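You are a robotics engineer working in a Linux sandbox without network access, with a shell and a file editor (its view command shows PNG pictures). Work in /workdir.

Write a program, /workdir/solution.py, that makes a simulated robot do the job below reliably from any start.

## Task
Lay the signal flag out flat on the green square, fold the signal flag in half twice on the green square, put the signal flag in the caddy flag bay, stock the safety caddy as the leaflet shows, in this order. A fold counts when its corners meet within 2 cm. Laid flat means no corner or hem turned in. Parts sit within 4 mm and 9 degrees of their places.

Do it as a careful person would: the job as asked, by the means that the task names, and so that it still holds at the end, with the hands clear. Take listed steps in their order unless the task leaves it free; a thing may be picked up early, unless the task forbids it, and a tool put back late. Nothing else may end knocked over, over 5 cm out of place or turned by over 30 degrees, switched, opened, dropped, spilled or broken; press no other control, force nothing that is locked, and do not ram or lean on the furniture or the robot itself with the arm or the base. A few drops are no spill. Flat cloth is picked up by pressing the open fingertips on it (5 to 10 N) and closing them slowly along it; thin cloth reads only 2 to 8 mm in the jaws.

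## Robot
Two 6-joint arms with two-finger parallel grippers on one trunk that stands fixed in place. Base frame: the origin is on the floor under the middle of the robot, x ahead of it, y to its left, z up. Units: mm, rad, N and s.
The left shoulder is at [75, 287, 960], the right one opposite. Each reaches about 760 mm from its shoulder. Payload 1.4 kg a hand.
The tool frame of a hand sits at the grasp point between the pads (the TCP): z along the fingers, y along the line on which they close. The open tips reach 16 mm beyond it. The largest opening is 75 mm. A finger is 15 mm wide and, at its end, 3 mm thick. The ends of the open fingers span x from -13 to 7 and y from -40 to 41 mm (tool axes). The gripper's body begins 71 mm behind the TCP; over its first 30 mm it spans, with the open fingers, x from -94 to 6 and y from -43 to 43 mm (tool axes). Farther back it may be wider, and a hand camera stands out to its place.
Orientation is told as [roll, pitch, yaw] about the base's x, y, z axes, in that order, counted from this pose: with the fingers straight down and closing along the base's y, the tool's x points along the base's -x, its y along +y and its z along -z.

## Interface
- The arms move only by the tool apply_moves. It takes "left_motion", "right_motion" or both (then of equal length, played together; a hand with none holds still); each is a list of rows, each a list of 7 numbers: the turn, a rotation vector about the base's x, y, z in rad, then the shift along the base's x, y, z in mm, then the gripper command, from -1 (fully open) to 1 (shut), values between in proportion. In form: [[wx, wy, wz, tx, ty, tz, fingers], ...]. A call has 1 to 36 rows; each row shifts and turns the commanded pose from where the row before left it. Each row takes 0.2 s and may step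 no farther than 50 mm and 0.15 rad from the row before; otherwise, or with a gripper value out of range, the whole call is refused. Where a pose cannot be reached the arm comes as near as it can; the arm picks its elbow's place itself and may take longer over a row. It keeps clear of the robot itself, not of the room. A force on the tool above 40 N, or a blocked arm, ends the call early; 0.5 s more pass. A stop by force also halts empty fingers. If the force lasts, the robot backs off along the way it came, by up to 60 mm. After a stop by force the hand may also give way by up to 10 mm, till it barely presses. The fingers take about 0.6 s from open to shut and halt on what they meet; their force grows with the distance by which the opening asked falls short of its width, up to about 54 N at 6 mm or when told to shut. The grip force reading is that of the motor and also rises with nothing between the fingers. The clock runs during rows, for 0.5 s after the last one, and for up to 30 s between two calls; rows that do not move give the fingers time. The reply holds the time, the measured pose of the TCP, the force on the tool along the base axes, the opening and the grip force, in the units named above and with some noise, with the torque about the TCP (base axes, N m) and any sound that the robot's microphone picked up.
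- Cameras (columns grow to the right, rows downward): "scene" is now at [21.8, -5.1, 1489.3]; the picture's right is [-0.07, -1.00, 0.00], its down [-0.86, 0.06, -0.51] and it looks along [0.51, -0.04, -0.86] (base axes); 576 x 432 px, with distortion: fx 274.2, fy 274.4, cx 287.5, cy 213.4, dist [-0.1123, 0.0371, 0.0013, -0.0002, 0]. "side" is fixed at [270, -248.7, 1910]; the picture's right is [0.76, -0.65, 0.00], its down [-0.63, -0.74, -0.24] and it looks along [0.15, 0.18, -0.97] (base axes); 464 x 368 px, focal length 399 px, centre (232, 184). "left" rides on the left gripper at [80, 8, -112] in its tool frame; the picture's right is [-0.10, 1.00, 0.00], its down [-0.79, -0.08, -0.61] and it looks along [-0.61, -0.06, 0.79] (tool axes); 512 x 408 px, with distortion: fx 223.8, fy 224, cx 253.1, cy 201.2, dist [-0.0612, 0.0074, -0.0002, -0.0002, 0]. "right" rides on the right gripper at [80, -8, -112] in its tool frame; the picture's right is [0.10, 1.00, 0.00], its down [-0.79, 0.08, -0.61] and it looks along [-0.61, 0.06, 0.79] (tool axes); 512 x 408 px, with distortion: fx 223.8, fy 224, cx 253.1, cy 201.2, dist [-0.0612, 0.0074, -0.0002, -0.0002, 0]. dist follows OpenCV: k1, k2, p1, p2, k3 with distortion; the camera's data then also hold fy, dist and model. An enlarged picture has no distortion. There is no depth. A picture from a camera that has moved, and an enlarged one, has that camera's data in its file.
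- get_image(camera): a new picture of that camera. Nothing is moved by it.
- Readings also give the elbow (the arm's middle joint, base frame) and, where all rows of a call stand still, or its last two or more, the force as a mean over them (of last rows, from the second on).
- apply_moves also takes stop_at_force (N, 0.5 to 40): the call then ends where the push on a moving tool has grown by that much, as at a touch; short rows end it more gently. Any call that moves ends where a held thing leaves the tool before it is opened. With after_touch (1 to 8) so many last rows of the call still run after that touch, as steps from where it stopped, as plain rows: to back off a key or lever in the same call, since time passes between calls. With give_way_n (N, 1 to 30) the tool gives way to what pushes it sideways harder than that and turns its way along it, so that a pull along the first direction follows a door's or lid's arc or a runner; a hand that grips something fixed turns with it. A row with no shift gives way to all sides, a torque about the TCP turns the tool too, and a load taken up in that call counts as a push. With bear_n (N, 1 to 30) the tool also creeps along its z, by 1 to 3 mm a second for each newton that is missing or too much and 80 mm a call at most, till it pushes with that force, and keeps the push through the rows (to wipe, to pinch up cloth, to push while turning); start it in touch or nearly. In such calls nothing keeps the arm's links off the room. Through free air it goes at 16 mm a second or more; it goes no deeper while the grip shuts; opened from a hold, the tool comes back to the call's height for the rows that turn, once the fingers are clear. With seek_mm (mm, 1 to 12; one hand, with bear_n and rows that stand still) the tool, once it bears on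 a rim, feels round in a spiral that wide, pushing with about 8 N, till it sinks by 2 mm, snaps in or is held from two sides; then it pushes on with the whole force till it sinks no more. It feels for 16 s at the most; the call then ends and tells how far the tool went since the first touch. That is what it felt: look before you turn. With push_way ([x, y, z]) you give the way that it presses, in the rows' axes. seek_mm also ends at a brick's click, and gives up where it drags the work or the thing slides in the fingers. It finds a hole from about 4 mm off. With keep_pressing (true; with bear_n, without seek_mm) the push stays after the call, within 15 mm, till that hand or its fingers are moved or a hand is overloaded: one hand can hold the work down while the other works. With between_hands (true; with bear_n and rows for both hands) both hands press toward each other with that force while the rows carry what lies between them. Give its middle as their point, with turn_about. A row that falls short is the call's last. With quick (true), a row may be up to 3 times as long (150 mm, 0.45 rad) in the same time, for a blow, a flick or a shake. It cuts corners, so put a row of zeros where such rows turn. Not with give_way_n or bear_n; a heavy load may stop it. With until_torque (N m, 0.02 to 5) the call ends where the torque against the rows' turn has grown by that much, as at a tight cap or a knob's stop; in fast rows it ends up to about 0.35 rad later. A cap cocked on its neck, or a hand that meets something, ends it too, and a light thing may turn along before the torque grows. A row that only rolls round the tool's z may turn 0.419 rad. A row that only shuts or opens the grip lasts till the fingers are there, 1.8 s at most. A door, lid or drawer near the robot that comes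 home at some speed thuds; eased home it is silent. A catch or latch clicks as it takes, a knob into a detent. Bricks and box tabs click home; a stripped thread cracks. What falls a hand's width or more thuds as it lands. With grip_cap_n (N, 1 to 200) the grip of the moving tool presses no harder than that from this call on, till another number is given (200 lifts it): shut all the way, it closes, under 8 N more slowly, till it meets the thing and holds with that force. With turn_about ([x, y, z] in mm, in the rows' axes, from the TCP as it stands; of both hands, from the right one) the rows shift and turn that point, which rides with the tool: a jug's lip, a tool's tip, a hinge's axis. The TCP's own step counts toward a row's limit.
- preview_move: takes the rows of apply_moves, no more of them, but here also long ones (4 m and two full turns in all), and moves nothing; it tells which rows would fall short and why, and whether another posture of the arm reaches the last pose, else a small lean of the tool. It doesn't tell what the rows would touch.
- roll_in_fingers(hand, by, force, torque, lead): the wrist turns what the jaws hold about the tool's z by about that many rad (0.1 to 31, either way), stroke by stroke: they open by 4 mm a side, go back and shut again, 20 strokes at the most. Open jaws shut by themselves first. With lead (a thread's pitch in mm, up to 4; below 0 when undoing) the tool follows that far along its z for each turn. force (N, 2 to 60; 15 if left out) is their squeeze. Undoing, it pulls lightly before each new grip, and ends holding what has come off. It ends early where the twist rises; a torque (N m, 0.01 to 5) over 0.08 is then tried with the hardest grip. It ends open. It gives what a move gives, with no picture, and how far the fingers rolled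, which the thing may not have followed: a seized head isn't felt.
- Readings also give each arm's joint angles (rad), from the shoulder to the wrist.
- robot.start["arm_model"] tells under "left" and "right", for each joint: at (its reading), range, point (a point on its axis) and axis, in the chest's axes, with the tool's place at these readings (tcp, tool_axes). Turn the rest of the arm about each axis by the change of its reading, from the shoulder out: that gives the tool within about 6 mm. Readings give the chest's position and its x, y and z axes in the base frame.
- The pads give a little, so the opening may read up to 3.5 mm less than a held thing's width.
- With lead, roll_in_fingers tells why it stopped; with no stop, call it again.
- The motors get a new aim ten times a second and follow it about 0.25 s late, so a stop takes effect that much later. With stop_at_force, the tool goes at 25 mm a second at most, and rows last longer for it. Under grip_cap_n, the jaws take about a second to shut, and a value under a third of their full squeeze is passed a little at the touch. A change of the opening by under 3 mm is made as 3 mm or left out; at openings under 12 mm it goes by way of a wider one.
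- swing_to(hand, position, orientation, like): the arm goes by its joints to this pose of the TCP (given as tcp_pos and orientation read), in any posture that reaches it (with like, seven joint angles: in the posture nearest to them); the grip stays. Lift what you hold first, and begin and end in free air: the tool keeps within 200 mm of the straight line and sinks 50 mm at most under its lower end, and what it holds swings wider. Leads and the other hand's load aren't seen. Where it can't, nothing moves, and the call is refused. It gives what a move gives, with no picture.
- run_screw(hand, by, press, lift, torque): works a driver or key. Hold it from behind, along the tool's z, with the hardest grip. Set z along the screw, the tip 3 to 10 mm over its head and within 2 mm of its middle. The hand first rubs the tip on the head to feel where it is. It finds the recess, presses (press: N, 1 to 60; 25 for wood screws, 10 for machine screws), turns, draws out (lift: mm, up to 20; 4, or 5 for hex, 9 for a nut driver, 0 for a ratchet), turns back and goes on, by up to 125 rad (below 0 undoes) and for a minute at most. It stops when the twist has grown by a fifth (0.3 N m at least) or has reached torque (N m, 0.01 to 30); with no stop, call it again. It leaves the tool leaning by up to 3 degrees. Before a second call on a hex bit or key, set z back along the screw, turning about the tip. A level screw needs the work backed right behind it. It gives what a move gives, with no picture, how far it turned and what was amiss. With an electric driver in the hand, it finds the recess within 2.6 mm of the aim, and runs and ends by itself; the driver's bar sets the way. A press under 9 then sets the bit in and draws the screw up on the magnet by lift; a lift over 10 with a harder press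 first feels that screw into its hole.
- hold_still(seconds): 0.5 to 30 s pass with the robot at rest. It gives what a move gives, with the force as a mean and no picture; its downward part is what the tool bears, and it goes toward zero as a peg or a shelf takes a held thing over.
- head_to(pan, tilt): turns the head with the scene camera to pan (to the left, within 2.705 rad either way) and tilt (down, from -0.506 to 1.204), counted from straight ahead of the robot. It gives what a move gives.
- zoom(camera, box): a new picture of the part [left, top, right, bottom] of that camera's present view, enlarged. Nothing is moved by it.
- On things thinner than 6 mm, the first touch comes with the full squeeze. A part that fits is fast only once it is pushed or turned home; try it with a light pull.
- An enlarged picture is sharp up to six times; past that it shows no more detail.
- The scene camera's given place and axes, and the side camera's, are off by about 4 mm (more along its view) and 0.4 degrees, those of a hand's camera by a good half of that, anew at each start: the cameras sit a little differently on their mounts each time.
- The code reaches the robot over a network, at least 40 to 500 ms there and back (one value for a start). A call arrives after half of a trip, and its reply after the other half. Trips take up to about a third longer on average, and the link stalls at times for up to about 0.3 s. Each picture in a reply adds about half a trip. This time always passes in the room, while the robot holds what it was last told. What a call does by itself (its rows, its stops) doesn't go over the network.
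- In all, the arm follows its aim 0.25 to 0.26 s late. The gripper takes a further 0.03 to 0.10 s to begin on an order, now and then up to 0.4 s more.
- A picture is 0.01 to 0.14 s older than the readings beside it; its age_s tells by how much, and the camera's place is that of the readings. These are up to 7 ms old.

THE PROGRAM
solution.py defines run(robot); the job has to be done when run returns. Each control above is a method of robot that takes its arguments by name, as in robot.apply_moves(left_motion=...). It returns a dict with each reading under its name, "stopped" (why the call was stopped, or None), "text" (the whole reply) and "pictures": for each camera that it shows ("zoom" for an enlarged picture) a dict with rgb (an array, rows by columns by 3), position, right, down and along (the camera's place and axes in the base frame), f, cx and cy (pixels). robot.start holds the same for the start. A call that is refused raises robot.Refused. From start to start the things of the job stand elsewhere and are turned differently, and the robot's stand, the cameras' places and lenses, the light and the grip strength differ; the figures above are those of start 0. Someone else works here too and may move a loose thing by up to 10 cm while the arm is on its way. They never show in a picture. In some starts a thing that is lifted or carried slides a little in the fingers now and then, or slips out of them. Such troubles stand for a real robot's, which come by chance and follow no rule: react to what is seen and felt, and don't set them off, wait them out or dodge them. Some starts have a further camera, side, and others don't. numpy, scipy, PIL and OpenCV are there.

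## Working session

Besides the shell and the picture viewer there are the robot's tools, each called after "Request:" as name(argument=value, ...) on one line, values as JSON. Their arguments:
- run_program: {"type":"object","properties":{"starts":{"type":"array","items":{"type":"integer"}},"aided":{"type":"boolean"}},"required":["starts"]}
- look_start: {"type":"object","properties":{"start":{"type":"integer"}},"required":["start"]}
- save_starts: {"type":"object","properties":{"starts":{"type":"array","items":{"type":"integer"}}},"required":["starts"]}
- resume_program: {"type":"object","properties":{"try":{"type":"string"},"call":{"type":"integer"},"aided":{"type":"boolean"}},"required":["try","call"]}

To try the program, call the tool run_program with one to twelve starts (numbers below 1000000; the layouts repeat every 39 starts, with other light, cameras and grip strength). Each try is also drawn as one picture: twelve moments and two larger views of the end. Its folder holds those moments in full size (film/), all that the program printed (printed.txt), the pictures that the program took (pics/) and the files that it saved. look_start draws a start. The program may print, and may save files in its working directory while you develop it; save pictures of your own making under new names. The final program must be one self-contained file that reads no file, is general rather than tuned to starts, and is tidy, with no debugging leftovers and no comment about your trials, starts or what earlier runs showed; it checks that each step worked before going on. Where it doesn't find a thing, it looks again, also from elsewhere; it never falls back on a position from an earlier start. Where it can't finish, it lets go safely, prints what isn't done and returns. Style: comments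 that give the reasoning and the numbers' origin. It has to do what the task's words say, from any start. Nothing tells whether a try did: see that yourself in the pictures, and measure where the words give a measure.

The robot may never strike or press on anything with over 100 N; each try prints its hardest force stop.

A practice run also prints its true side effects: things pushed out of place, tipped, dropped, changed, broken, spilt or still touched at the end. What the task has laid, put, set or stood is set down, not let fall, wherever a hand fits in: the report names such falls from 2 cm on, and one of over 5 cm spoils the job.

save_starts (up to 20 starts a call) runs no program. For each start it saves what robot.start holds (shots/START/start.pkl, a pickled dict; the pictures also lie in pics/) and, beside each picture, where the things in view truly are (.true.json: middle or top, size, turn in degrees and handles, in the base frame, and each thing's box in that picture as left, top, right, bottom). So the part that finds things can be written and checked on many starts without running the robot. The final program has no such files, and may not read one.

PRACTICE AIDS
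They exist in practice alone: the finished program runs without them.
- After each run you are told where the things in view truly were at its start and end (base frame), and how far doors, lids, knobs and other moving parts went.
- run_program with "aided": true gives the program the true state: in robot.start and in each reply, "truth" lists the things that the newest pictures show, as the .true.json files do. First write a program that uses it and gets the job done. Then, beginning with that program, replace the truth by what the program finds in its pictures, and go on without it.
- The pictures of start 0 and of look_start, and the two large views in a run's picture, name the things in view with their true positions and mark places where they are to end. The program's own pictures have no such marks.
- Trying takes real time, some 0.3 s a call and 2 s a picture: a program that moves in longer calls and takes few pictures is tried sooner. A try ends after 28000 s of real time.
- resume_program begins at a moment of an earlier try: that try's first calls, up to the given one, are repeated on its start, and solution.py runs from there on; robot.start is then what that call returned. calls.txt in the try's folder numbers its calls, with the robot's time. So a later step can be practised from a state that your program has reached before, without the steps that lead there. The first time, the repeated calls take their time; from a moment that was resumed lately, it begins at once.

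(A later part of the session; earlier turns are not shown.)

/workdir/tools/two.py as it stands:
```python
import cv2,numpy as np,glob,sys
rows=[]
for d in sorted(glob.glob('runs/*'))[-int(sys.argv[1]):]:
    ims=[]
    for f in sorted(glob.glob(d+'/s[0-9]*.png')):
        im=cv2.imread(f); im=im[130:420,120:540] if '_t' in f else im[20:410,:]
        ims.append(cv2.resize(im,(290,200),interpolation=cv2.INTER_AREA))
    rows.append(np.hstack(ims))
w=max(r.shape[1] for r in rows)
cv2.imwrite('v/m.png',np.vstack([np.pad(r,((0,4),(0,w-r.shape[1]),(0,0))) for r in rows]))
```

```bash
cd /workdir; cat dev/devhead.py dev/cloth.py
```

```text
import pickle, time, os
np.set_printoptions(precision=2,suppress=True,linewidth=190)
T0=time.time()
_log=open('log.txt','w')
class Counted:
    def __init__(s,robot,n=0): s.r=robot; s.n=n; s.start=robot.start; s.Refused=robot.Refused; s.last=None; s.truth={}; s.trace=open('trace.txt','w'); global ROBOT; ROBOT=s
    def __getattr__(s,k):
        f=getattr(s.r,k)
        def call(**a):
            s.n+=1; r=f(**a); s.last=r
            for t in r.get('truth',[]) or []: s.truth[t['name']]=t
            if 'clock' in r:
                for h in ('left','right'):
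                    if h+'_motion' in a or a.get('hand')==h: print(s.n,r['clock'],h,len(a.get(h+'_motion',[])),{x:y for x,y in a.items() if 'motion' not in x},r[h+'_tcp_pos'],r[h+'_orientation'],r[h+'_wrist_force'],r[h+'_ft_torque'],r[h+'_finger_gap'],r[h+'_grip_force'],r['stopped'],[l for l in r['text'].split('\n') if 'sound' in l or 'hear' in l or 'short' in l],file=s.trace,flush=True)
            return r
        return call
ROBOT=None
def LOG(*a): print('%4.0f #%d'%(time.time()-T0,ROBOT.n if ROBOT else 0),*[round(float(x),2) if isinstance(x,(float,np.floating)) else x for x in a],file=_log,flush=True)
def _flat(o):
    if isinstance(o,(list,tuple)): return type(o)(_flat(x) for x in o)
    if isinstance(o,dict): return {k:_flat(v) for k,v in o.items()}
    if isinstance(o,Counted): return {'__robot__':1}
    if type(o).__name__ in globals() and hasattr(o,'__dict__'): return {'__cls__':type(o).__name__,'d':_flat(vars(o))}
    return o
def _unflat(o):
    if isinstance(o,(list,tuple)): return type(o)(_unflat(x) for x in o)
    if isinstance(o,dict):
        if '__robot__' in o: return ROBOT
        if '__cls__' in o:
            x=object.__new__(globals()[o['__cls__']]); vars(x).update(_unflat(o['d'])); return x
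        return {k:_unflat(v) for k,v in o.items()}
    return o
def mark(b,tag=''):
    pickle.dump(_flat(b),open('state_%d.pkl'%ROBOT.n,'wb')); LOG('MARK',tag)
def restore(robot,run,n):
    Counted(robot,n); return _unflat(pickle.load(open('/workdir/runs/%s/state_%d.pkl'%(run,n),'rb')))
def snap(b,pts,tag):
    v=b.close_up(pts); cv2.imwrite('s%03d_%s.png'%(ROBOT.n,tag),v.rgb[:,:,::-1]); t=ROBOT.truth.get('signal flag')
    if t: LOG('snap',tag,str(t['own_corners']).replace('.0','').replace(' ',''),t['top_z'],t['lies_open'])
    return v
def snap_sq(b,tag): return snap(b,np.vstack([at_height(placed(b.square,box_corners(SQUARE,40)),h) for h in (0,120)]),tag)
def snap_at(b,p,tag,r=70): return snap(b,np.array(p)+r*np.array([[1,1,0],[-1,-1,0],[1,-1,0],[-1,1,0]]),tag)
def snap_hand(b,arm,tag):
    v=b.enlarge(arm.side,arm.lens.at(*arm.camera_pose(*arm.pose)),arm.pose[0]+np.array([[-45,-75,-10],[-45,75,-10],[30,0,20]])@(arm.pose[1]@FINGERS_DOWN).T); cv2.imwrite('s%03d_%s.png'%(ROBOT.n,tag),v.rgb[:,:,::-1])
def snap_side(b,p,tag,r=120):
    v=b.enlarge('side',View(ROBOT.r.get_image(camera='side')['pictures']['side']),np.array(p)+r*np.array([[1,1,0],[-1,-1,0],[1,-1,0],[-1,1,0]])); ROBOT.n+=1; cv2.imwrite('s%03d_%s.png'%(ROBOT.n,tag),v.rgb[:,:,::-1])
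def world(b,p):
    "true base-frame point -> the program's frame"
    t=ROBOT.truth['green square']['top']
    return placed(b.square,np.array(p,float)[...,:2]-t[:2])
def start_up(robot):
    b=Bench(Counted(robot)); L,R=b.left,b.right
    b.park(L); b.park(R); b.survey()
    G=lambda x,y:placed(b.square,(x,y))
    b.calibrate(L,[(G(-60,-100),230,0),(G(30,-220),200,0),(G(-150,-200),150,.6),(G(-150,130),160,-.7),(G(60,-150),130,-.3),(G(-40,-330),150,0),(G(-100,0),220,0)])
    b.park(L); C=lambda x,y:placed(b.caddy,(x,y))
    b.calibrate(R,[(C(-60,-60),260,0),(C(40,-100),220,.6),(C(-100,0),160,-.6),(C(60,30),170,0),(C(-60,200),170,0),(C(-140,120),150,.5),(C(20,0),130,0)])
    b.park(R)
    return b
def level_axes(arm,xy,closing,slack=.12,prefer=0):
    best=None
    for tilt in sorted(np.radians(np.arange(-45,46,5)),key=lambda t:abs(t-prefer)):
        for yaw in sorted((wrap(closing-math.pi/2),wrap(closing+math.pi/2)),key=lambda y:abs(wrap(y-arm.azimuth(xy)))):
            R=tool_axes(yaw,tilt)
            if arm.slack(tcp_for(at_height(xy,0),R),R)>slack and arm.slack(tcp_for(at_height(xy,60),R),R)>.03: return R
def tcp_for(tip,R): return tip-R@TIP_IN_TOOL
def tip_of(arm):
    p,R=arm.pose; return p+R@TIP_IN_TOOL
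def over(arm,xy,R,opening,h=130):
    p,R0=arm.aimed; goal=tcp_for(at_height(xy,h),R)
    return arm.follow(arm.sweep((p,R0),(np.r_[goal[:2],max(goal[2],min(p[2],TABLE+200))],R))+[(goal,R)],step=48,opening=opening)
def pinch(b,arm,xy,R,opening=60,force=6,h=0,rows=8,pics=True,slide=(0,0),up=25):
    over(arm,xy,R,opening)
    p=tcp_for(at_height(xy,h+12),R); arm.go(p,R,step=25,rest=3); arm.settle(p,R,tolerance=2)
    arm.shift([0,0,-14-h],step=5)
    arm.play([arm.aim]*4,bear_n=force,push_way=[0,0,-1]); LOG('down',tip_of(arm),arm.force,arm.torque)
    if pics: snap_tips(b,arm,'down')
    ks=list(np.linspace(0,1,rows+1)[1:])+[1,1]; p0,R0=arm.aim
    arm.play([(p0+k*np.r_[slide,0],R0) for k in ks],[opening*(1-k) for k in ks],bear_n=force,push_way=[0,0,-1]); LOG('shut',tip_of(arm),arm.force,arm.gap)
    if pics: snap_tips(b,arm,'shut')
    s=arm.shift([0,0,up],step=6,rest=2); arm.resume_from_reading(); LOG('up',tip_of(arm),arm.force,arm.gap,s)
    if pics: snap_tips(b,arm,'up')
    return arm.gap>.5
def both(b,lp,rp,RL,RR,step=25,**k):
    s=follow({b.left:[(tcp_for(p,RL),RL) for p in lp],b.right:[(tcp_for(p,RR),RR) for p in rp]},step=step,**k)
    LOG('both',b.left.tip,b.right.tip,b.left.gap,b.right.gap,b.left.force,b.right.force,s)
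def corners(b): return world(b,ROBOT.truth['signal flag']['own_corners'])
def snap_tips(b,arm,tag):
    v=b.enlarge(arm.side,arm.lens.at(*arm.camera_pose(*arm.pose)),arm.pose[0]+np.array([[-25,-48,-15],[-25,48,-15],[25,0,25]])@(arm.pose[1]@FINGERS_DOWN).T); cv2.imwrite('s%03d_%s.png'%(ROBOT.n,tag),v.rgb[:,:,::-1])
def press(b,arm,xy,R,opening=0,force=6,h=0,**k):
    over(arm,xy,R,opening)
    p=tcp_for(at_height(xy,h+12),R); arm.go(p,R,step=25,rest=3); arm.settle(p,R,tolerance=2.5)
    arm.shift([0,0,-14-h],step=5)
    arm.play([arm.aim]*4,bear_n=force,push_way=[0,0,-1],**k); LOG('down',tip_of(arm),arm.force,arm.torque)
def wipe(b,arm,by,force=3,step=8):
    s=arm.shift(np.r_[by,0],step=step,bear_n=force,push_way=[0,0,-1]); LOG('wiped',tip_of(arm),arm.force,s)
def up(arm,h=60):
    arm.shift([0,0,h],step=15); arm.resume_from_reading()
def unpinch(b,arm,opening=60,force=5,rows=8,slide=(0,0),pics=True):
    arm.play([arm.aim]*5,bear_n=force,push_way=[0,0,-1]); LOG('down',tip_of(arm),arm.force,arm.torque)
    ks=list(np.linspace(0,1,rows+1)[1:])+[1]; p0,R0=arm.aim
    arm.play([(p0+k*np.r_[slide,0],R0) for k in ks],[opening*k for k in ks],bear_n=force,push_way=[0,0,-1]); LOG('opened',tip_of(arm),arm.force,arm.gap)
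    if pics: snap_tips(b,arm,'opened')
    up(arm)
def snap_big(b,tag): return snap(b,np.vstack([at_height(placed(b.square,box_corners(SQUARE,20)),h) for h in (0,250)]),tag)
def glide(b,arm,way,force=3,step=20):
    "way: list of (xy,R); the command keeps its offset from the reading at the start"
    p0,R0=arm.aimed; t0=arm.tip; z=(p0+R0@TIP_IN_TOOL)[2]
    s=follow({arm:[(tcp_for(np.r_[xy,z],R),R) for xy,R in way]},step=step,bear_n=force,push_way=[0,0,-1]); LOG('glide',arm.tip,arm.force,s)
def peek(b,arm,p,head,tag,tilt=40,back=45,h=25,r=45):
    R=tool_axes(head,math.radians(tilt)); xy=np.array(p[:2])-back*toward(head)
    over(arm,xy,R,75,h=120); s=arm.go(tcp_for(at_height(xy,h),R),R,step=25,rest=3); LOG('peek',tag,arm.tip,s)
    n=np.r_[toward(head+math.pi/2),0]; c=at_height(p,12)
    v,_=b.hand_view(arm,[c+r*n+[0,0,25],c-r*n-[0,0,25]]); cv2.imwrite('s%03d_%s.png'%(ROBOT.n,tag),v.rgb[:,:,::-1]); pickle.dump((v.p,v.R,v.f,v.centre),open('s%03d_%s.pkl'%(ROBOT.n,tag),'wb'))
    arm.go(tcp_for(at_height(xy,120),R),R)
def spread(b,arm,anchor,d,o0=20,o1=75,force=5,pics=True,R=None):
    "one finger stays on the anchor, the other moves along d"
    xy=anchor+d*(o0/2+1.5); R=level_axes(arm,xy,heading(d)) if R is None else R
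    press(b,arm,xy,R,o0,force)
    if pics: snap_tips(b,arm,'down')
    os_=list(np.linspace(o0,o1,9)[1:])+[o1]; p0,R0=arm.aim
    arm.play([(p0+np.r_[d*(o-o0)/2,0],R0) for o in os_],os_,bear_n=force,push_way=[0,0,-1]); LOG('spread',tip_of(arm),arm.force,arm.gap)
    if pics: snap_tips(b,arm,'spread')
    up(arm)
def truepose(b,arm,tag=''):
    view,read=b.hand_view(arm); view.hide(GRIPPER_IN_VIEW*view.f+view.centre); cv2.imwrite('s%03d_%s.png'%(ROBOT.n,tag),view.rgb[:,:,::-1])
    outline=square_outline(b.square)+caddy_outline(b.caddy,view.p); tcp,R=arm.hand_pose(view)
    posed=lambda x:view.at(tcp+turn(x[:3])@(view.p-tcp)+x[3:],turn(x[:3])@view.R)
    fit=Fit(lambda x:[(posed(x),outline)],np.zeros(6),np.r_[[.08]*3,[20.]*3],reaches=(30,20,14,10,7,5,3,2))
    LOG('true',tag,tcp+R@TIP_IN_TOOL,np.degrees(fit.x[:3]),fit.x[3:],fit.doubt[3:],fit.agreeing,'q',np.array(ROBOT.last[arm.side+'_joint angles']) if arm.side+'_joint angles' in ROBOT.last else '')
def scoop(b,arm,edge,head,tilt=40,opening=34,spin=90,depth=9,pics=True):
    R=tool_axes(head,math.radians(tilt),math.radians(spin)); d=toward(head)
    low=TIP_IN_TOOL+[0,np.sign(spin)*(opening/2+2),0]
    at=lambda xy,h: at_height(xy,h)-R@low
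    xy=edge-d*14
    over(arm,xy+d*12,R,opening,h=110)
    arm.go(at(xy,12),R,step=25,rest=3); arm.settle(at(xy,12),R,tolerance=2); arm.shift([0,0,-12],step=5)
    arm.play([arm.aim]*4,bear_n=2,push_way=[0,0,-1]); p,Rr=arm.pose; LOG('down',p+Rr@low,arm.force)
    if pics: snap_tips(b,arm,'down')
    go=(edge+d*(depth-2))-(p+Rr@low)[:2]
    s=arm.shift(np.r_[go,0],step=6,rest=1,bear_n=2,push_way=[0,0,-1]); p,Rr=arm.pose; LOG('in',p+Rr@low,arm.force,s)
    if pics: snap_tips(b,arm,'in')
    arm.resume_from_reading(); arm.fingers(0,rows=6,rest=2); LOG('shut',arm.tip,arm.gap)
    if pics: snap_tips(b,arm,'shut')
    s=arm.shift([0,0,20],step=6,rest=2); LOG('up',arm.tip,arm.gap,s)
    if pics: snap_tips(b,arm,'up')
    return arm.gap>.3
def way_axes(arm,pts,closing,prefer=0,slack=.13):
    for tilt in sorted(np.radians(np.arange(-45,46,5)),key=lambda t:abs(t-prefer)):
        for yaw in sorted((wrap(closing-math.pi/2),wrap(closing+math.pi/2)),key=lambda y:abs(wrap(y-arm.azimuth(pts[0])))):
            R=tool_axes(yaw,tilt)
            if all(arm.slack(tcp_for(at_height(p,5),R),R)>slack for p in pts): return R
def hover_stroke(b,arm,a,e,h,opening=70,R=None,pics=0,step=8):
    d=unit(e-a); R=way_axes(arm,[a,e],heading(d)+math.pi/2) if R is None else R
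    over(arm,a,R,opening,h=60)
    p=tcp_for(at_height(a,h),R); arm.go(p,R,step=20,rest=2); arm.settle(p,R,tolerance=2); LOG('from',arm.tip)
    n=max(1,pics)
    for k in range(1,n+1):
        p0,R0=arm.aimed; arm.go(p0+np.r_[(e-a)/n,TABLE+h-arm.tip[2]],R,step=step); LOG('at',arm.tip)
        if pics: snap_hand(b,arm,'st')
    arm.go(arm.aimed[0]+[0,0,70],R)
def flag_axes(b):
    A,B,C,D=corners(b); u=unit(D-A); return A,B,C,D,u,np.array([u[1],-u[0]])
def Gp(b): return lambda x,y,h:at_height(placed(b.square,(x,y)),h)
def snap_hang(b,tag): 
    G=Gp(b); return snap(b,[G(-150,230,0),G(200,-230,380),G(200,230,380),G(-150,-230,0)],tag)
def drag(b,arm,a,e,h0,h1,opening=75,force=5,tilt=0,step=12):
    "press at a with closing heading h0, slide to e with heading h1"
    R0=way_axes(arm,[a,e],h0,prefer=tilt); R1=turn([0,0,h1-h0])@R0
    press(b,arm,a,R0,opening,force)
    glide(b,arm,[(e,R1)],force=force,step=step); up(arm)
def spread2(b,arm,anchor,d,o0=16,o1=75,force=4,pics=True):
    xy=anchor+d*(o0/2+1.5); R=way_axes(arm,[xy,xy+d*30],heading(d),slack=.17)
    if R is None: LOG('no reach'); return False
    spread(b,arm,anchor,d,o0,o1,force,pics,R); return True
def aside(b,arm):
    p,R=arm.aimed; g=np.array([330.,560.,TABLE+170]) if arm.side=='left' else np.array([250.,-350.,TABLE+220])
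    arm.follow([(np.r_[p[:2],max(p[2],TABLE+130)],R)]+arm.sweep((np.r_[p[:2],max(p[2],TABLE+130)],R),(g,tool_axes(arm.azimuth(g),.3)),parts=3),step=48)
def stretch(b,pl,pr,dl,dr,force=5,opening=0,step=8):
    L,R=b.left,b.right; pts={L:np.array(pl,float),R:np.array(pr,float)}; by={L:np.array(dl,float),R:np.array(dr,float)}; ax={}
    for a in (L,R):
        far=max((pts[a],pts[a]+by[a]),key=lambda p:length(p-ARM_BASE[a.side][:2])); ax[a]=tool_axes(a.azimuth(pts[a]))
        for t in np.radians(np.arange(0,46,5)):
            ax[a]=tool_axes(a.azimuth(far),t)
            if a.slack(tcp_for(at_height(far,0),ax[a]),ax[a])>.15: break
    def to(h,**k): return follow({a:[(tcp_for(at_height(pts[a],h),ax[a]),ax[a])] for a in (L,R)},**k)
    follow({a:[(np.r_[a.aimed[0][:2],max(a.aimed[0][2],TABLE+70)],a.aimed[1])] for a in (L,R)},step=40)
    to(70,step=48,openings={L:opening,R:opening}); to(12,step=25,rest=2); to(-3,step=6)
    play({a:([a.aim]*4,[opening]*4) for a in (L,R)},bear_n=force,push_way=[0,0,-1]); LOG('down',L.tip,R.tip,L.force,R.force)
    n=math.ceil(max(length(dl),length(dr))/step)
    s=play({a:([(a.aim[0]+np.r_[by[a],0]*k/n,a.aim[1]) for k in range(1,n+1)],[opening]*n) for a in (L,R)},bear_n=force,push_way=[0,0,-1]); LOG('pulled',L.tip,R.tip,L.force,R.force,s)
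    play({a:([(a.aim[0]+[0,0,h],a.aim[1]) for h in (15,30,50,70)],[opening]*4) for a in (L,R)})
    for a in (L,R): a.resume_from_reading()
def nudge(b,arm,anchor,d,o0=20,o1=45,force=4,roll=2.5,pics=True,rows=6):
    "anchor finger stays (and is lower by roll degrees); the other moves along d"
    xy=anchor+d*(o0/2+1.5); R=way_axes(arm,[xy,xy+d*(o1-o0)/2],heading(d),slack=.16)
    if R is None: LOG('no reach'); return None
    R=turn(math.radians(roll)*np.array([d[1],-d[0],0]))@R
    press(b,arm,xy,R,o0,force)
    p,Rr=arm.pose; y=Rr[:,1]*np.sign(Rr[:2,1]@d); LOG('roll',math.degrees(math.asin(y[2])),'tilt',math.degrees(math.acos(-Rr[2,2])))
    if pics: snap_tips(b,arm,'down')
    os_=list(np.linspace(o0,o1,rows+1)[1:])+[o1]; p0,R0=arm.aim
    arm.play([(p0+np.r_[d,math.radians(roll)]*(o-o0)/2,R0) for o in os_],os_,bear_n=force,push_way=[0,0,-1]); LOG('spread',tip_of(arm),arm.force,arm.gap)
    if pics: snap_tips(b,arm,'spread')
    return R
def flap_axes(b):
    A,B,C,D=corners(b); e1=unit(B-C); return C,e1,np.array([-e1[1],e1[0]])
def stroke(b,arm,a,e,h,opening=70,step=8,pics=False):
    "level stroke; the height is steered while moving so that friction acts the same way throughout"
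    d=unit(e-a); R=way_axes(arm,[a,e],heading(d)+math.pi/2)
    if R is None: LOG('no reach'); return
    a0=a-25*d
    over(arm,a0,R,opening,h=60)
    arm.go(tcp_for(at_height(a0,h+6),R),R,step=20); 
    pts=[a]+[a+(e-a)*k for k in (.25,.6,1)]; dz=0; zs=[]
    for q in pts:
        arm.go(tcp_for(at_height(q,h+dz),R),R,step=step); dz+=TABLE+h-arm.tip[2]; zs.append(arm.tip[2]-TABLE)
        if pics: snap_hand(b,arm,'st')
    LOG('stroke',a,e,np.array(zs))
    arm.go(arm.aimed[0]+[0,0,70],R)
def TT(arm):
    t=ROBOT.truth['signal flag']; LOG(arm.tip,arm.gap,str(t['own_corners']).replace('.0',''),t['top_z'],t['lies_open'])
def tiplift(b,arm,o0=75,o1=38,force=5,pics=True):
    n=math.ceil((o0-o1)/4); os_=list(np.linspace(o0,o1,n+1)[1:])+[o1]
    arm.play([arm.aim]*len(os_),os_,bear_n=force,push_way=[0,0,-1])
    if pics: snap_tips(b,arm,'arch'); TT(arm)
    z0=arm.read[0][2]
    arm.shift([0,0,14],step=4,rest=1); arm.resume_from_reading()
    p0,R0=arm.aim; rise=z0+31-p0[2]+3
    ks=np.arange(1,9)/8
    arm.play([(p0+[0,0,rise*k],R0) for k in [*ks,1]],[*np.interp(ks,[0,.3,1],[o1,o1,19]),19])
    if pics: snap_tips(b,arm,'wedged'); TT(arm)
    arm.play([arm.aim],[0]); LOG('shut',arm.gap)
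    return arm.gap>.3
def press_exact(b,arm,xy,R,opening,force=5):
    "from low over the cloth; steers the sideways error out on the way down"
    p=tcp_for(at_height(xy,22),R); arm.go(p,R,step=20,opening=opening,rest=2)
    for h in (14,8):
        off=np.r_[xy,TABLE+h]-arm.tip; arm.shift(off,step=5,rest=2)
    off=np.r_[xy,TABLE-2]-arm.tip; arm.shift(off,step=5)
    arm.play([arm.aim]*4,bear_n=force,push_way=[0,0,-1]); LOG('down',xy,arm.tip,arm.force)
def reach_axes(arm,pts,spins=(0,-90,90,-45,45),slack=.15):
    far=max(pts,key=lambda p:length(p-ARM_BASE[arm.side][:2]))
    for t in np.radians(np.arange(0,46,3)):
        for s in (spins if t<.4 else [s for s in spins if abs(s)>60]):
            R=tool_axes(arm.azimuth(far),t,math.radians(s))
            if all(arm.slack(tcp_for(at_height(p,0),R),R)>slack for p in pts): return R
    return tool_axes(arm.azimuth(far),math.radians(45),-math.pi/2)
def pull2(b,pl,pr,dl,dr,force=3,step=3):
    L,R=b.left,b.right; pts={L:np.array(pl,float),R:np.array(pr,float)}; by={L:np.array(dl,float),R:np.array(dr,float)}
    ax={a:reach_axes(a,[pts[a],pts[a]+by[a]]) for a in (L,R)}
    def to(h,**k): return follow({a:[(tcp_for(at_height(pts[a],h),ax[a]),ax[a])] for a in (L,R)},**k)
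    follow({a:[(np.r_[a.aimed[0][:2],max(a.aimed[0][2],TABLE+110)],a.aimed[1])] for a in (L,R)},step=40)
    to(90,step=48,openings={L:0,R:0}); to(16,step=25,rest=2)
    off={a:np.r_[pts[a],TABLE-2]-a.tip for a in (L,R)}
    play({a:([(a.aim[0]+off[a]*k/4,a.aim[1]) for k in range(1,5)],[0]*4) for a in (L,R)})
    play({a:([a.aim]*4,[0]*4) for a in (L,R)},bear_n=force,push_way=[0,0,-1]); t0={a:a.tip for a in (L,R)}
    n=math.ceil(max(length(dl),length(dr))/step)
    s=play({a:([(a.aim[0]+np.r_[by[a],0]*k/n,a.aim[1]) for k in range(1,n+1)],[0]*n) for a in (L,R)},bear_n=force,push_way=[0,0,-1]); LOG('pulled',t0[L][:2]-pl,t0[R][:2]-pr,L.tip-t0[L],R.tip-t0[R],s)
    play({a:([(a.aim[0]+[0,0,h],a.aim[1]) for h in (5,10,20,40,70)],[0]*5) for a in (L,R)})
    for a in (L,R): a.resume_from_reading()
def sides(b):
    P=corners(b); LOG('AB BC CD DA AC BD',[round(length(P[i]-P[j])) for i,j in ((0,1),(1,2),(2,3),(3,0),(0,2),(1,3))]); return P
def stroke1(b,arm,a,e,h,step=6,opening=0,R=None):
    d=unit(e-a); R=reach_axes(arm,[a,e],spins=(0,-70,70),slack=.17) if R is None else R
    a0=a-20*d; p,R0=arm.aimed
    arm.follow([(np.r_[p[:2],max(p[2],TABLE+70)],R0),(tcp_for(at_height(a0,60),R),R)],step=45,opening=opening)
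    arm.go(tcp_for(at_height(a0,h+6),R),R,step=20)
    dz=0; zs=[]
    for k in (0,.3,.65,1):
        arm.go(tcp_for(at_height(a+(e-a)*k,h+dz),R),R,step=step); dz+=TABLE+h-arm.tip[2]; zs.append(arm.tip[2]-TABLE)
    LOG('stroke',a,e,np.array(zs))
    arm.go(arm.aimed[0]+[0,0,60],R)
def move_flag(b,arm,a,by,ang=0,spin=0):
    R0=way_axes(arm,[a,a+by],spin,slack=.15); press(b,arm,a,R0,75,5)
    glide(b,arm,[(a+by,turn([0,0,ang])@R0)],force=5,step=2.5); arm.shift([0,0,40],step=8); arm.resume_from_reading()
def foldpts(b):
    return world(b,ROBOT.truth['signal flag']['corners'])
def scoop2(b,arm,edge,head,tilt=42,opening=40,spin=90,depth=10,h=1,pics=True):
    R=tool_axes(head,math.radians(tilt),math.radians(spin)); d=toward(head)
    low=TIP_IN_TOOL+[0,np.sign(spin)*(opening/2+1.5),0]
    if (R@low)[2]>(R@TIP_IN_TOOL)[2]: low=low*[1,-1,1]
    at=lambda xy,h: at_height(xy,h)-R@low
    lowp=lambda: arm.pose[0]+arm.pose[1]@low
    xy=edge-d*18
    over(arm,xy+d*12,R,opening,h=110)
    arm.go(at(xy,h+10),R,step=25,rest=2); arm.settle(at(xy,h+10),R,tolerance=2); 
    arm.shift(at_height(xy+4*d,h)-lowp(),step=5,rest=1); LOG('down',lowp(),arm.force)
    if pics: snap_hand(b,arm,'down')
    arm.shift(at_height(edge-3*d,h)-lowp(),step=5,rest=1); LOG('near',lowp(),arm.force)
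    arm.shift(at_height(edge+depth*d,h)-lowp(),step=5,rest=1); LOG('in',lowp(),arm.force)
    if pics: snap_hand(b,arm,'in')
    arm.fingers(19,rows=4,rest=0); arm.play([arm.aim],[0]); LOG('shut',arm.tip,arm.gap)
    if pics: snap_hand(b,arm,'shut')
    return arm.gap>.3
def hook_in(b,arm,edge,head,tilt=50,spin=90,depth=18,h=2,opening=0):
    R=tool_axes(head,math.radians(tilt),math.radians(spin)); d=toward(head)
    xy=edge-d*18
    over(arm,xy+d*12,R,opening,h=110)
    p=tcp_for(at_height(xy,h+10),R); arm.go(p,R,step=25,rest=2); arm.settle(p,R,tolerance=2)
    for k in (-14,-3,depth): arm.shift(at_height(edge+k*d,h)-arm.tip,step=5,rest=1); LOG('in',arm.tip,arm.force)
    return R
def hook_in(b,arm,edge,head,tilt=50,spin=90,depth=18,h=2,opening=0):
    R=tool_axes(head,math.radians(tilt),math.radians(spin)); d=toward(head)
    xy=edge-d*30
    over(arm,xy+d*12,R,opening,h=110)
    p=tcp_for(at_height(xy,h+8),R); arm.go(p,R,step=25,rest=2); arm.settle(p,R,tolerance=2)
    for k,g in ((-24,.8),(-16,.6),(-8,.6),(2,.6),(depth,.5)):
        goal=at_height(edge+k*d,h); off=goal-arm.tip; off[2]*=g; arm.shift(off,step=4,rest=1); LOG('in',arm.tip,arm.force)
    return R
def fold_line(b):
    "ends of the fold (near/fly end, far end), outward normal, depth of C"
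    A,B,C,D,u,v=flag_axes(b); C0=A+305*u+381*v; n=unit(C0-C); m=(C+C0)/2; dep=length(C0-C)/2
    far=C0-v*dep/(n@v); l=dep/max(n@u,1e-3)
    near=C0-u*l if l<305 else A+381*v-v*(dep-305*(n@u))/(n@v)
    return near,far,n,dep,math.degrees(math.atan2(n@u,n@v)),l
def FL(b,tag=''):
    near,far,n,dep,ang,l=fold_line(b); A,B,C,D,u,v=flag_axes(b); t=ROBOT.truth['signal flag']
    LOG('fold',tag,'depth',dep,'angle',ang,'fly leg',l,'B',(B-A)@u,(B-A)@v,t['own_corners'][1][2],'Cz',t['own_corners'][2][2],'top',t['top_z'],'open',t['lies_open'])
def snap_w(b,tag,c=(430,330),r=230): return snap(b,np.array([[c[0]+r*i,c[1]+r*j,TABLE] for i in (-1,1) for j in (-1,1)]),tag)
def twist(b,arm,a,e,ang,closing,opening=75,force=5,step=2.5,parts=1,tag=None):
    "press at a with the given closing heading, go to e while turning by ang"
    best=None
    for yaw in (closing-math.pi/2,closing+math.pi/2):
        for tilt in np.radians([0,5,10,15,20,25,30,-5,-10,-15]):
            R0=tool_axes(yaw,tilt); s=min(arm.slack(tcp_for(at_height(a+(e-a)*k,0),Rk),Rk) for k in (0,.5,1) for Rk in [turn([0,0,ang*k])@R0])
            if best is None or min(s,.16)>best[0]+.005: best=(min(s,.16),R0)
    R0=best[1]; LOG('slack',best[0],R0[:,2])
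    press(b,arm,a,R0,opening,force)
    n=max(1,math.ceil(max(length(e-a),abs(ang)*130)/step/parts)); p0,Ra=arm.aimed; z=(p0+Ra@TIP_IN_TOOL)[2]
    for j in range(parts):
        z=(arm.aimed[0]+arm.aimed[1]@TIP_IN_TOOL)[2]; poses=[]
        for k in (j+np.arange(1,n+1)/n)/parts:
            Rk=turn([0,0,ang*k])@R0; poses.append(arm.calibration.reading(tcp_for(np.r_[a+(e-a)*k,z],Rk),Rk))
        s=arm.play(poses,bear_n=force,push_way=[0,0,-1]); LOG('glide',arm.tip,arm.force,s)
        if tag: snap_w(b,tag+str(j))
def off(arm): arm.shift([0,0,12],step=3); arm.shift([0,0,40],step=15); arm.resume_from_reading()
def down2(b,at,opening,force=6):
    "at: {arm:(xy,R)}"
    for a,(xy,R) in at.items(): over(a,xy,R,opening,h=90)
    follow({a:[(tcp_for(at_height(xy,20),R),R)] for a,(xy,R) in at.items()},step=25,rest=2)
    for h in (10,-2):
        o={a:np.r_[xy,TABLE+h]-a.tip for a,(xy,R) in at.items()}
        play({a:([(a.aim[0]+o[a]*k,a.aim[1]) for k in (.33,.67,1,1)],[opening]*4) for a in at})
    play({a:([a.aim]*4,[opening]*4) for a in at},bear_n=force,push_way=[0,0,-1]); LOG('down',*[x for a,(xy,R) in at.items() for x in (a.tip-np.r_[xy,TABLE],a.force)])
def close2(b,arms,o0,o1,slide=(0,0),force=6,rows=10):
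    ks=list(np.linspace(0,1,rows+1)[1:])+[1,1]
    s=play({a:([(a.aim[0]+k*np.r_[slide,0],a.aim[1]) for k in ks],[o0+(o1-o0)*k for k in ks]) for a in arms},bear_n=force,push_way=[0,0,-1]); LOG('closed',*[x for a in arms for x in (a.tip,a.gap)],s)
def shift2(b,by,step=6,rest=1,**k):
    n=max(1,math.ceil(max(length(x) for x in by.values())/step)); ks=list(np.arange(1,n+1)/n)+[1]*rest
    s=play({a:([(a.aim[0]+np.array(by[a],float)*q,a.aim[1]) for q in ks],[a.opening]*len(ks)) for a in by},**k); LOG('shift',*[x for a in by for x in (a.tip,a.gap)],s)
def roll_of(arm,d):
    y=arm.pose[1][:,1]; y=y*np.sign(y[:2]@d); return math.degrees(math.asin(y[2]))
def plough(b,arm,anchor,d,roll,o0=14,o1=75,force=5,parts=2):
    xy=anchor+d*(o0/2+1.5); R=way_axes(arm,[xy,xy+d*(o1-o0)/2],heading(d),slack=.16)
    ax=np.array([d[1],-d[0],0]); R=turn(math.radians(roll)*ax)@R
    over(arm,xy,R,o0,h=70); press_exact(b,arm,xy,R,o0,force)
    for k in range(3):
        e=roll-roll_of(arm,d); LOG('roll',roll_of(arm,d))
        if abs(e)<.3: break
        p,Ra=arm.aim; Q=turn(math.radians(e)*ax); arm.play([(p+Ra@TIP_IN_TOOL-Q@Ra@TIP_IN_TOOL,Q@Ra)]*3,bear_n=force,push_way=[0,0,-1])
    oo=np.linspace(o0,o1,parts+1)
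    for a,e in zip(oo[:-1],oo[1:]):
        n=math.ceil((e-a)/4); os_=list(np.linspace(a,e,n+1)[1:])+[e]; p0,R0=arm.aim
        arm.play([(p0+np.r_[d,math.radians(roll)]*(o-a)/2,R0) for o in os_],os_,bear_n=force,push_way=[0,0,-1]); LOG('spread',roll_of(arm,d),arm.force)
        snap_hand(b,arm,'sp'); TT(arm)
def mass(b):
    "centre of friction and mean radius, with the flap mirrored"
    A,B,C,D,u,v=flag_axes(b); g=np.array([A+i*u+j*v for i in np.linspace(8,297,19) for j in np.linspace(8,373,24)])
    C0=A+305*u+381*v
    if length(C0-C)>50:
        n=unit(C0-C); s=np.maximum((g-(C+C0)/2)@n,0); g=g-2*s[:,None]*n
    c=g.mean(0); return c,np.linalg.norm(g-c,axis=1).mean()
def rot2(a): return turn([0,0,a])[:2,:2]
def tow(b,arm,d,ang,ahead=50,force=3,step=3,parts=1,tag=None,at=None,lift=True):
    c,r=mass(b); d=np.array(d,float); ang=ang if abs(ang)>1e-3 else 1e-3
    P=c+d/2+rot2(math.pi/2)@d/2/math.tan(ang/2); rho=length(P-c); t=rot2(-ang/2)@unit(d)
    a=c-unit(P-c)*r*r/rho+ahead*t if at is None else at
    way=lambda k:P+rot2(ang*k)@(a-P)
    az=np.mean([arm.azimuth(way(k)) for k in (0,.5,1)]); R0=tool_axes(az-ang/2)
    LOG('tow',c,r,'contact',a-c,'from',a,'via',way(.5),'to',way(1))
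    pose=lambda k,z:arm.leaned(tcp_for(np.r_[way(k),z],turn([0,0,ang*k])@R0),turn([0,0,ang*k])@R0,slack=.14)
    press(b,arm,a,pose(0,TABLE)[1],0,force)
    n=math.ceil(length(a-P)*abs(ang)/step/parts)
    for j in range(parts):
        z=(arm.aimed[0]+arm.aimed[1]@TIP_IN_TOOL)[2]
        s=arm.play([arm.calibration.reading(*pose(k,z)) for k in (j+np.arange(1,n+1)/n)/parts],bear_n=force,push_way=[0,0,-1]); LOG('glide',arm.tip,arm.force,s)
        if tag: snap_w(b,tag+str(j))
    if lift: off(arm)
def aside(b,arm):
    p,R=arm.aimed; g=np.array([330.,640.,TABLE+200]) if arm.side=='left' else np.array([250.,-350.,TABLE+220])
    arm.follow([(np.r_[p[:2],max(p[2],TABLE+130)],R)]+arm.sweep((np.r_[p[:2],max(p[2],TABLE+130)],R),(g,tool_axes(arm.azimuth(g),.3)),parts=3),step=40)
def slide(b,arm,d,xs,force=3.5,step=3,c=(400,380),tag='p',ang=0):
    p0,R0=arm.aimed; t0=(p0+R0@TIP_IN_TOOL)[:2]; x0=0; d=np.array(d,float)
    for j,x in enumerate(xs):
        z=(arm.aimed[0]+arm.aimed[1]@TIP_IN_TOOL)[2]; n=math.ceil(abs(x-x0)/step)
        Rq=lambda q:turn([0,0,ang*q/xs[-1]])@R0
        s=arm.play([arm.calibration.reading(*arm.leaned(tcp_for(np.r_[t0+d*q,z],Rq(q)),Rq(q),slack=.14)) for q in np.linspace(x0,x,n+1)[1:]],bear_n=force,push_way=[0,0,-1]); x0=x; LOG('glide',arm.tip,arm.force,s)
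        if tag: snap_w(b,tag+'%d'%j,c=c); mark(b)
def snap_f(b,tag):
    G=Gp(b); return snap(b,[G(-200,240,0),G(200,-230,120),G(200,230,120),G(-200,-230,0)],tag)
def carry2(b,tips,axes,step=8,**k):
    "tips: {arm:[p...]}, axes: {arm:R}; the command keeps a constant offset"
    s=follow({a:[a.leaned(tcp_for(np.array(p),axes[a]),axes[a],slack=.13) for p in tips[a]] for a in tips},step=step,**k); LOG('carry',*[x for a in tips for x in (a.tip,a.gap)],s)
def open2(b,arms,o,rows=8,by=(0,0,0)):
    ks=list(np.arange(1,rows+1)/rows)+[1]
    s=play({a:([(a.aim[0]+k*np.array(by,float),a.aim[1]) for k in ks],[o*k for k in ks]) for a in arms}); LOG('opened',*[x for a in arms for x in (a.tip,a.gap)],s)
def GAPS(b):
    P=np.array(ROBOT.truth['signal flag']['own_corners']); LOG('AD',P[0]-P[3],round(length(P[0]-P[3])),'BC',P[1]-P[2],round(length(P[1]-P[2])))
def GAPS4(b):
    P=np.array(ROBOT.truth['signal flag']['own_corners']); LOG('pairs',{n:round(length(P[i]-P[j])) for n,i,j in (('AD',0,3),('BC',1,2),('AB',0,1),('DC',3,2),('AC',0,2),('BD',1,3))})
def edge_pinch(b,arm,e,out,inside,o=44,force=6,R=None,pics=True,tilt=0):
    "e: point of the edge, out: outward normal; the inner finger stays"
    xy=e-out*inside+out*(o/2+1.5); R=way_axes(arm,[xy],heading(out)) if R is None else R
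    R=turn(math.radians(tilt)*np.array([-out[1],out[0],0]))@R
    down2(b,{arm:(xy,R)},o,force)
    if pics: snap_tips(b,arm,'d')
    close2(b,(arm,),o,16,slide=-out*(o-16)/2,rows=7,force=force)
    if pics: snap_tips(b,arm,'c')
    arm.play([(arm.aim[0]-np.r_[out*7,0],arm.aim[1])],[0]); LOG('gap',arm.gap)
    if pics: snap_tips(b,arm,'s')
    TT(arm); shift2(b,{arm:np.r_[-out*10,45]},step=5); arm.resume_from_reading(); snap_tips(b,arm,'u'); TT(arm)
    return R
def AX(tilt,spin,yaw=0): return tool_axes(yaw,math.radians(tilt),math.radians(spin))
def goto2(b,ways,step=8,**k):
    "ways: {arm:[(tip,R)...]}"
    s=follow({a:[a.leaned(tcp_for(np.array(p),R),R,slack=.08) for p,R in ways[a]] for a in ways},step=step,**k); LOG('go',*[x for a in ways for x in (a.tip,a.gap)],s)
def fold_two(b,s0,e,yaw,path,tag='t'):
    L=b.left; d=e-s0; n=length(d); d=d/n; u=np.array([-d[1],d[0]])
    P=lambda y,h,x,s,t:(at_height(s0+d*(y if y>0 else n+y)+u*x,h),AX(t,s,yaw))
    for j,pts in enumerate(path):
        goto2(b,{L:[P(*q) for q in pts]},step=7); snap_f(b,tag+'%d'%j); mark(b)
    open2(b,(L,),30); shift2(b,{L:[-40,0,60]},step=10)
    aside(b,L); snap_at(b,[430,130,TABLE],'end',r=110); GAPS4(b); mark(b,'e')
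```

```bash
cd /workdir; for f in 62 63 73 74 75 76; do echo "--- e$f"; cat dev/e$f.py; done; ls runs | tail -20
```

```text
--- e62
def run(robot):
    b=restore(robot,'057_start0',192); L,R=b.left,b.right; G=Gp(b); snap_sq(b,'start'); xe=G(0,0,0)[0]-217; FL(b)
    c,r=mass(b); tow(b,L,np.array([xe+290,230])-c,0,tag='m'); mark(b,'moved')
    n=fold_line(b)[2]; tow(b,L,[-50,175],wrap(math.pi-heading(n)),parts=2); snap_w(b,'turned',c=(480,380)); FL(b); LOG(math.degrees(heading(fold_line(b)[2]))); mark(b,'t')
    near,far,n,dep,ang,l=fold_line(b); c,r=mass(b); xf=(near[0]+far[0])/2; LOG(near,far,c)
    tow(b,L,[xe-10-xf,0],wrap(math.pi-heading(n)),ahead=25); snap_w(b,'edge'); mark(b,'edge')
    near,far,n,dep,ang,l=fold_line(b); c,r=mass(b); xf=(near[0]+far[0])/2; A,B,C,D,u,v=flag_axes(b); LOG(near,far,c)
    a=c+[55,0]; R0=tool_axes(L.azimuth(a)); press(b,L,a,R0,0,3)
    for j in range(9):
        d=(45 if j==0 else 12); slide(b,L,[-1,0],(d,),tag='q%d'%j)
        if ROBOT.truth['signal flag']['own_corners'][2][2]<660: break
    mark(b,'dropped')
    slide(b,L,[1,0],(30,70,130,200))
    off(L); aside(b,L); snap_w(b,'end',c=(480,380)); mark(b,'e')
--- e63
def run(robot):
    b=restore(robot,'074_start0',246); L,R=b.left,b.right; G=Gp(b); snap_w(b,'start',c=(480,380)); xe=G(0,0,0)[0]-217
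    goal=G(-15,-10,0)[:2]
    c,r=mass(b); u=flag_axes(b)[4]; tow(b,L,goal-c,-heading(u),parts=2); aside(b,L); snap_sq(b,'placed'); mark(b,'p')
    c,r=mass(b); u=flag_axes(b)[4]; LOG(c-goal,math.degrees(heading(u)))
--- e73
def run(robot):
    b=restore(robot,'075_start0',260); L,R=b.left,b.right; G=Gp(b); snap_f(b,'start')
    A,B,C,D,u,v=flag_axes(b); o=52; yaw=heading(u)
    pl=(A+D)/2+16*v; pr=(B+C)/2-16*v
    ax={L:AX(0,90,yaw),R:way_axes(R,[pr],heading(u))}
    down2(b,{L:(pl,ax[L]),R:(pr,ax[R])},o,7)
    for o1 in (36,19):
        close2(b,(L,R),L.opening,o1,rows=5,force=7); snap_tips(b,L,'l'); snap_tips(b,R,'r')
    play({a:([a.aim],[0]) for a in (L,R)}); LOG(L.gap,R.gap)
    shift2(b,{a:[0,0,22] for a in (L,R)},step=4)
    for a in (L,R): a.resume_from_reading()
    snap_f(b,'up'); mark(b,'up')
    if min(L.gap,R.gap)<.5: return
    s0={L:pl,R:pr}; T={L:45,R:30}
    P=lambda a,k,h,t:(at_height(s0[a]+u*k,h),turn(-math.radians(T[a]*t)*np.array([-u[1],u[0],0]))@ax[a])
    for j,pts in enumerate(([(0,80,0),(45,145,0)],[(30,130,.1),(0,100,.4)],[(-40,60,.8),(-80,25,1),(-95,10,1)])):
        goto2(b,{a:[P(a,*q) for q in pts] for a in (L,R)}); snap_f(b,'c%d'%j); mark(b)
    s0=L.tip[:2]; e=R.tip[:2]
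    open2(b,(R,),30); shift2(b,{R:[-30,0,60]},step=10); aside(b,R); snap_f(b,'one'); GAPS(b); mark(b,'one')
    P=lambda k,h,x,s:(at_height(s0+(e-s0)*k+[x,0],h),AX(45,s,yaw))
    for j,pts in enumerate(([(.04,35,3,75),(.13,75,10,55)],[(.3,120,20,28)],[(.5,145,25,0)],[(.7,120,20,-28)],[(.87,75,10,-58)],[(.96,38,3,-80),(1,18,0,-90)])):
        goto2(b,{L:[P(*q) for q in pts]},step=7); snap_f(b,'t%d'%j); mark(b)
    open2(b,(L,),30); shift2(b,{L:[-40,0,60]},step=10)
    aside(b,L); snap_f(b,'end'); snap_at(b,[420,120,TABLE],'end',r=110); GAPS4(b); mark(b,'e')
--- e74
def run(robot):
    b=restore(robot,'085_start0',276); L,R=b.left,b.right; G=Gp(b); snap_f(b,'start')
    pl,pr=L.tip[:2],R.tip[:2]; pl=np.array([467.8,376.7]); pr=np.array([456,33.7]); v=unit(pr-pl); u=np.array([-v[1],v[0]]); yaw=heading(u)
    ax={a:a.aimed[1] for a in (L,R)}
    s0={L:pl,R:pr}; T={L:45,R:30}
    P=lambda a,k,h,t:(at_height(s0[a]+u*k,h),turn(-math.radians(T[a]*t)*np.array([-u[1],u[0],0]))@ax[a])
    for j,pts in enumerate(([(0,80,0),(40,135,.3),(90,140,.7)],[(30,112,1)],[(-15,80,1)],[(-55,45,1),(-90,10,1)])):
        goto2(b,{a:[P(a,*q) for q in pts] for a in (L,R)}); snap_f(b,'c%d'%j); mark(b)
    s0=L.tip[:2]; e=R.tip[:2]
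    open2(b,(R,),30); shift2(b,{R:[-30,0,60]},step=10); aside(b,R); snap_f(b,'one'); GAPS(b); mark(b,'one')
    fold_two(b,s0,e,yaw,([(12,30,0,60,45),(45,55,3,20,48)],[(100,110,12,5,55)],[(170,175,22,0,60)],[(-110,115,15,0,60)],[(-55,62,6,-10,52)],[(-20,35,2,-55,46),(0,18,0,-90,45)]))
--- e75
def run(robot):
    b=restore(robot,'086_start0',289); L,R=b.left,b.right; G=Gp(b)
    s0=L.tip[:2]; e=np.array([364.7,36.6]); v=unit(e-s0); yaw=heading(np.array([-v[1],v[0]]))
    fold_two(b,s0,e,yaw,([(12,28,0,65,45),(45,50,0,30,47)],[(90,55,0,-10,48)],[(140,48,0,-50,48)],[(-140,35,0,-80,48)],[(-70,28,0,-90,47)],[(0,18,0,-90,45)]))
--- e76
def run(robot):
    b=restore(robot,'086_start0',289); L,R=b.left,b.right; G=Gp(b)
    s0=L.tip[:2]; e=np.array([364.7,36.6]); v=unit(e-s0); yaw=heading(np.array([-v[1],v[0]]))
    fold_two(b,s0,e,yaw,([(15,35,5,90,40),(50,70,18,90,35)],[(110,105,30,90,35)],[(170,115,30,85,38)],[(-110,85,20,70,42)],[(-60,60,10,25,48)],[(-25,40,3,-35,48),(0,18,0,-90,45)]))
069_start0
070_start0
071_start0
072_start0
073_start0
074_start0
075_start0
076_start0
077_start0
078_start0
079_start0
080_start0
081_start0
082_start0
083_start0
084_start0
085_start0
086_start0
087_start0
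088_start0
```

```bash
cd /workdir; python3 tools/two.py 3; ls runs/086_start0 runs/088_start0; grep -v sight runs/086_start0/log.txt | cut -c1-200
```

```text
runs/086_start0:
calls.txt
film
film.png
log.txt
pics
printed.txt
s277_start.png
s279_c0.png
s281_c1.png
s283_c2.png
s285_c3.png
s289_one.png
s291_t0.png
s293_t1.png
s295_t2.png
s297_t3.png
s299_t4.png
s301_t5.png
s305_end.png
solution.py
state_279.pkl
state_281.pkl
state_283.pkl
state_285.pkl
state_289.pkl
state_291.pkl
state_293.pkl
state_295.pkl
state_297.pkl
state_299.pkl
state_301.pkl
state_305.pkl
trace.txt

runs/088_start0:
calls.txt
film
film.png
log.txt
pics
printed.txt
s291_t0.png
s293_t1.png
s295_t2.png
s297_t3.png
s299_t4.png
s301_t5.png
s305_end.png
solution.py
state_291.pkl
state_293.pkl
state_295.pkl
state_297.pkl
state_299.pkl
state_301.pkl
state_305.pkl
trace.txt
  66 #277 snap start [[356,401,740],[337,23,740],[581,6,740],[608,384,740]] 767.0 0.85
  83 #278 go [552.1  373.92 877.21] 1.8 [539.8   30.23 879.59] 1.8 None
  84 #279 snap c0 [[553,391,754],[547,17,749],[546,14,758],[578,387,760]] 895.0 0.1
  84 #279 MARK 
  93 #280 go [495.25 376.9  851.07] 1.8 [484.01  31.73 852.73] 1.8 None
  95 #281 snap c1 [[514,384,740],[527,17,740],[538,10,744],[543,386,740]] 868.0 0.19
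  95 #281 MARK 
 104 #282 go [449.98 376.89 819.2 ] 1.8 [437.94  33.02 820.88] 1.8 None
 105 #283 snap c2 [[514,387,740],[521,14,740],[529,10,740],[541,385,741]] 837.0 0.32
 105 #283 MARK 
 121 #284 go [375.71 379.58 751.05] 1.8 [364.67  36.61 755.91] 1.8 None
 122 #285 snap c3 [[515,391,740],[495,15,740],[489,11,741],[509,388,741]] 770.0 0.47
 122 #285 MARK 
 132 #286 opened [364.69  35.85 754.61] 30.1 None
 140 #287 shift [336.8   38.17 812.94] 30.1 None
 158 #289 snap one [[515,391,740],[493,15,740],[487,12,741],[510,388,741]] 770.0 0.48
 158 #289 AD [ 5.  3. -1.] 6 BC [ 6.  3. -1.] 7
 158 #289 MARK one
 183 #290 go [381.06 332.76 799.67] 1.8 None
 185 #291 snap t0 [[497,390,763],[498,20,740],[493,16,741],[487,383,768]] 826.0 0.43
 185 #291 MARK 
 201 #292 go [385.94 276.82 853.36] 1.8 None
 203 #293 snap t1 [[465,362,815],[501,23,740],[496,18,741],[467,234,775]] 878.0 0.37
 203 #293 MARK 
 220 #294 go [393.47 206.62 917.73] 1.8 None
 222 #295 snap t2 [[415,265,843],[504,26,740],[499,21,741],[387,140,835]] 941.0 0.28
 222 #295 MARK 
 239 #296 go [380.17 146.6  854.17] 1.8 None
 240 #297 snap t3 [[508,163,833],[504,28,740],[499,23,741],[394,108,761]] 879.0 0.28
 240 #297 MARK 
 254 #298 go [374.59  90.45 808.52] 1.8 None
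 257 #299 snap t4 [[502,71,774],[504,28,740],[498,22,741],[386,108,741]] 832.0 0.26
 257 #299 MARK 
 289 #300 go [366.06  32.86 761.23] 1.8 None
 290 #301 snap t5 [[493,18,749],[506,27,740],[497,17,741],[379,105,743]] 780.0 0.24
 290 #301 MARK 
 301 #302 opened [365.89  34.78 760.74] 30.4 None
 308 #303 shift [324.3   32.39 819.23] 30.4 None
 312 #305 snap end [[492,20,750],[506,27,740],[497,17,741],[379,105,743]] 779.0 0.25
 312 #305 pairs {'AD': 142, 'BC': 13, 'AB': 19, 'DC': 147, 'AC': 11, 'BD': 149}
 312 #305 MARK e
```

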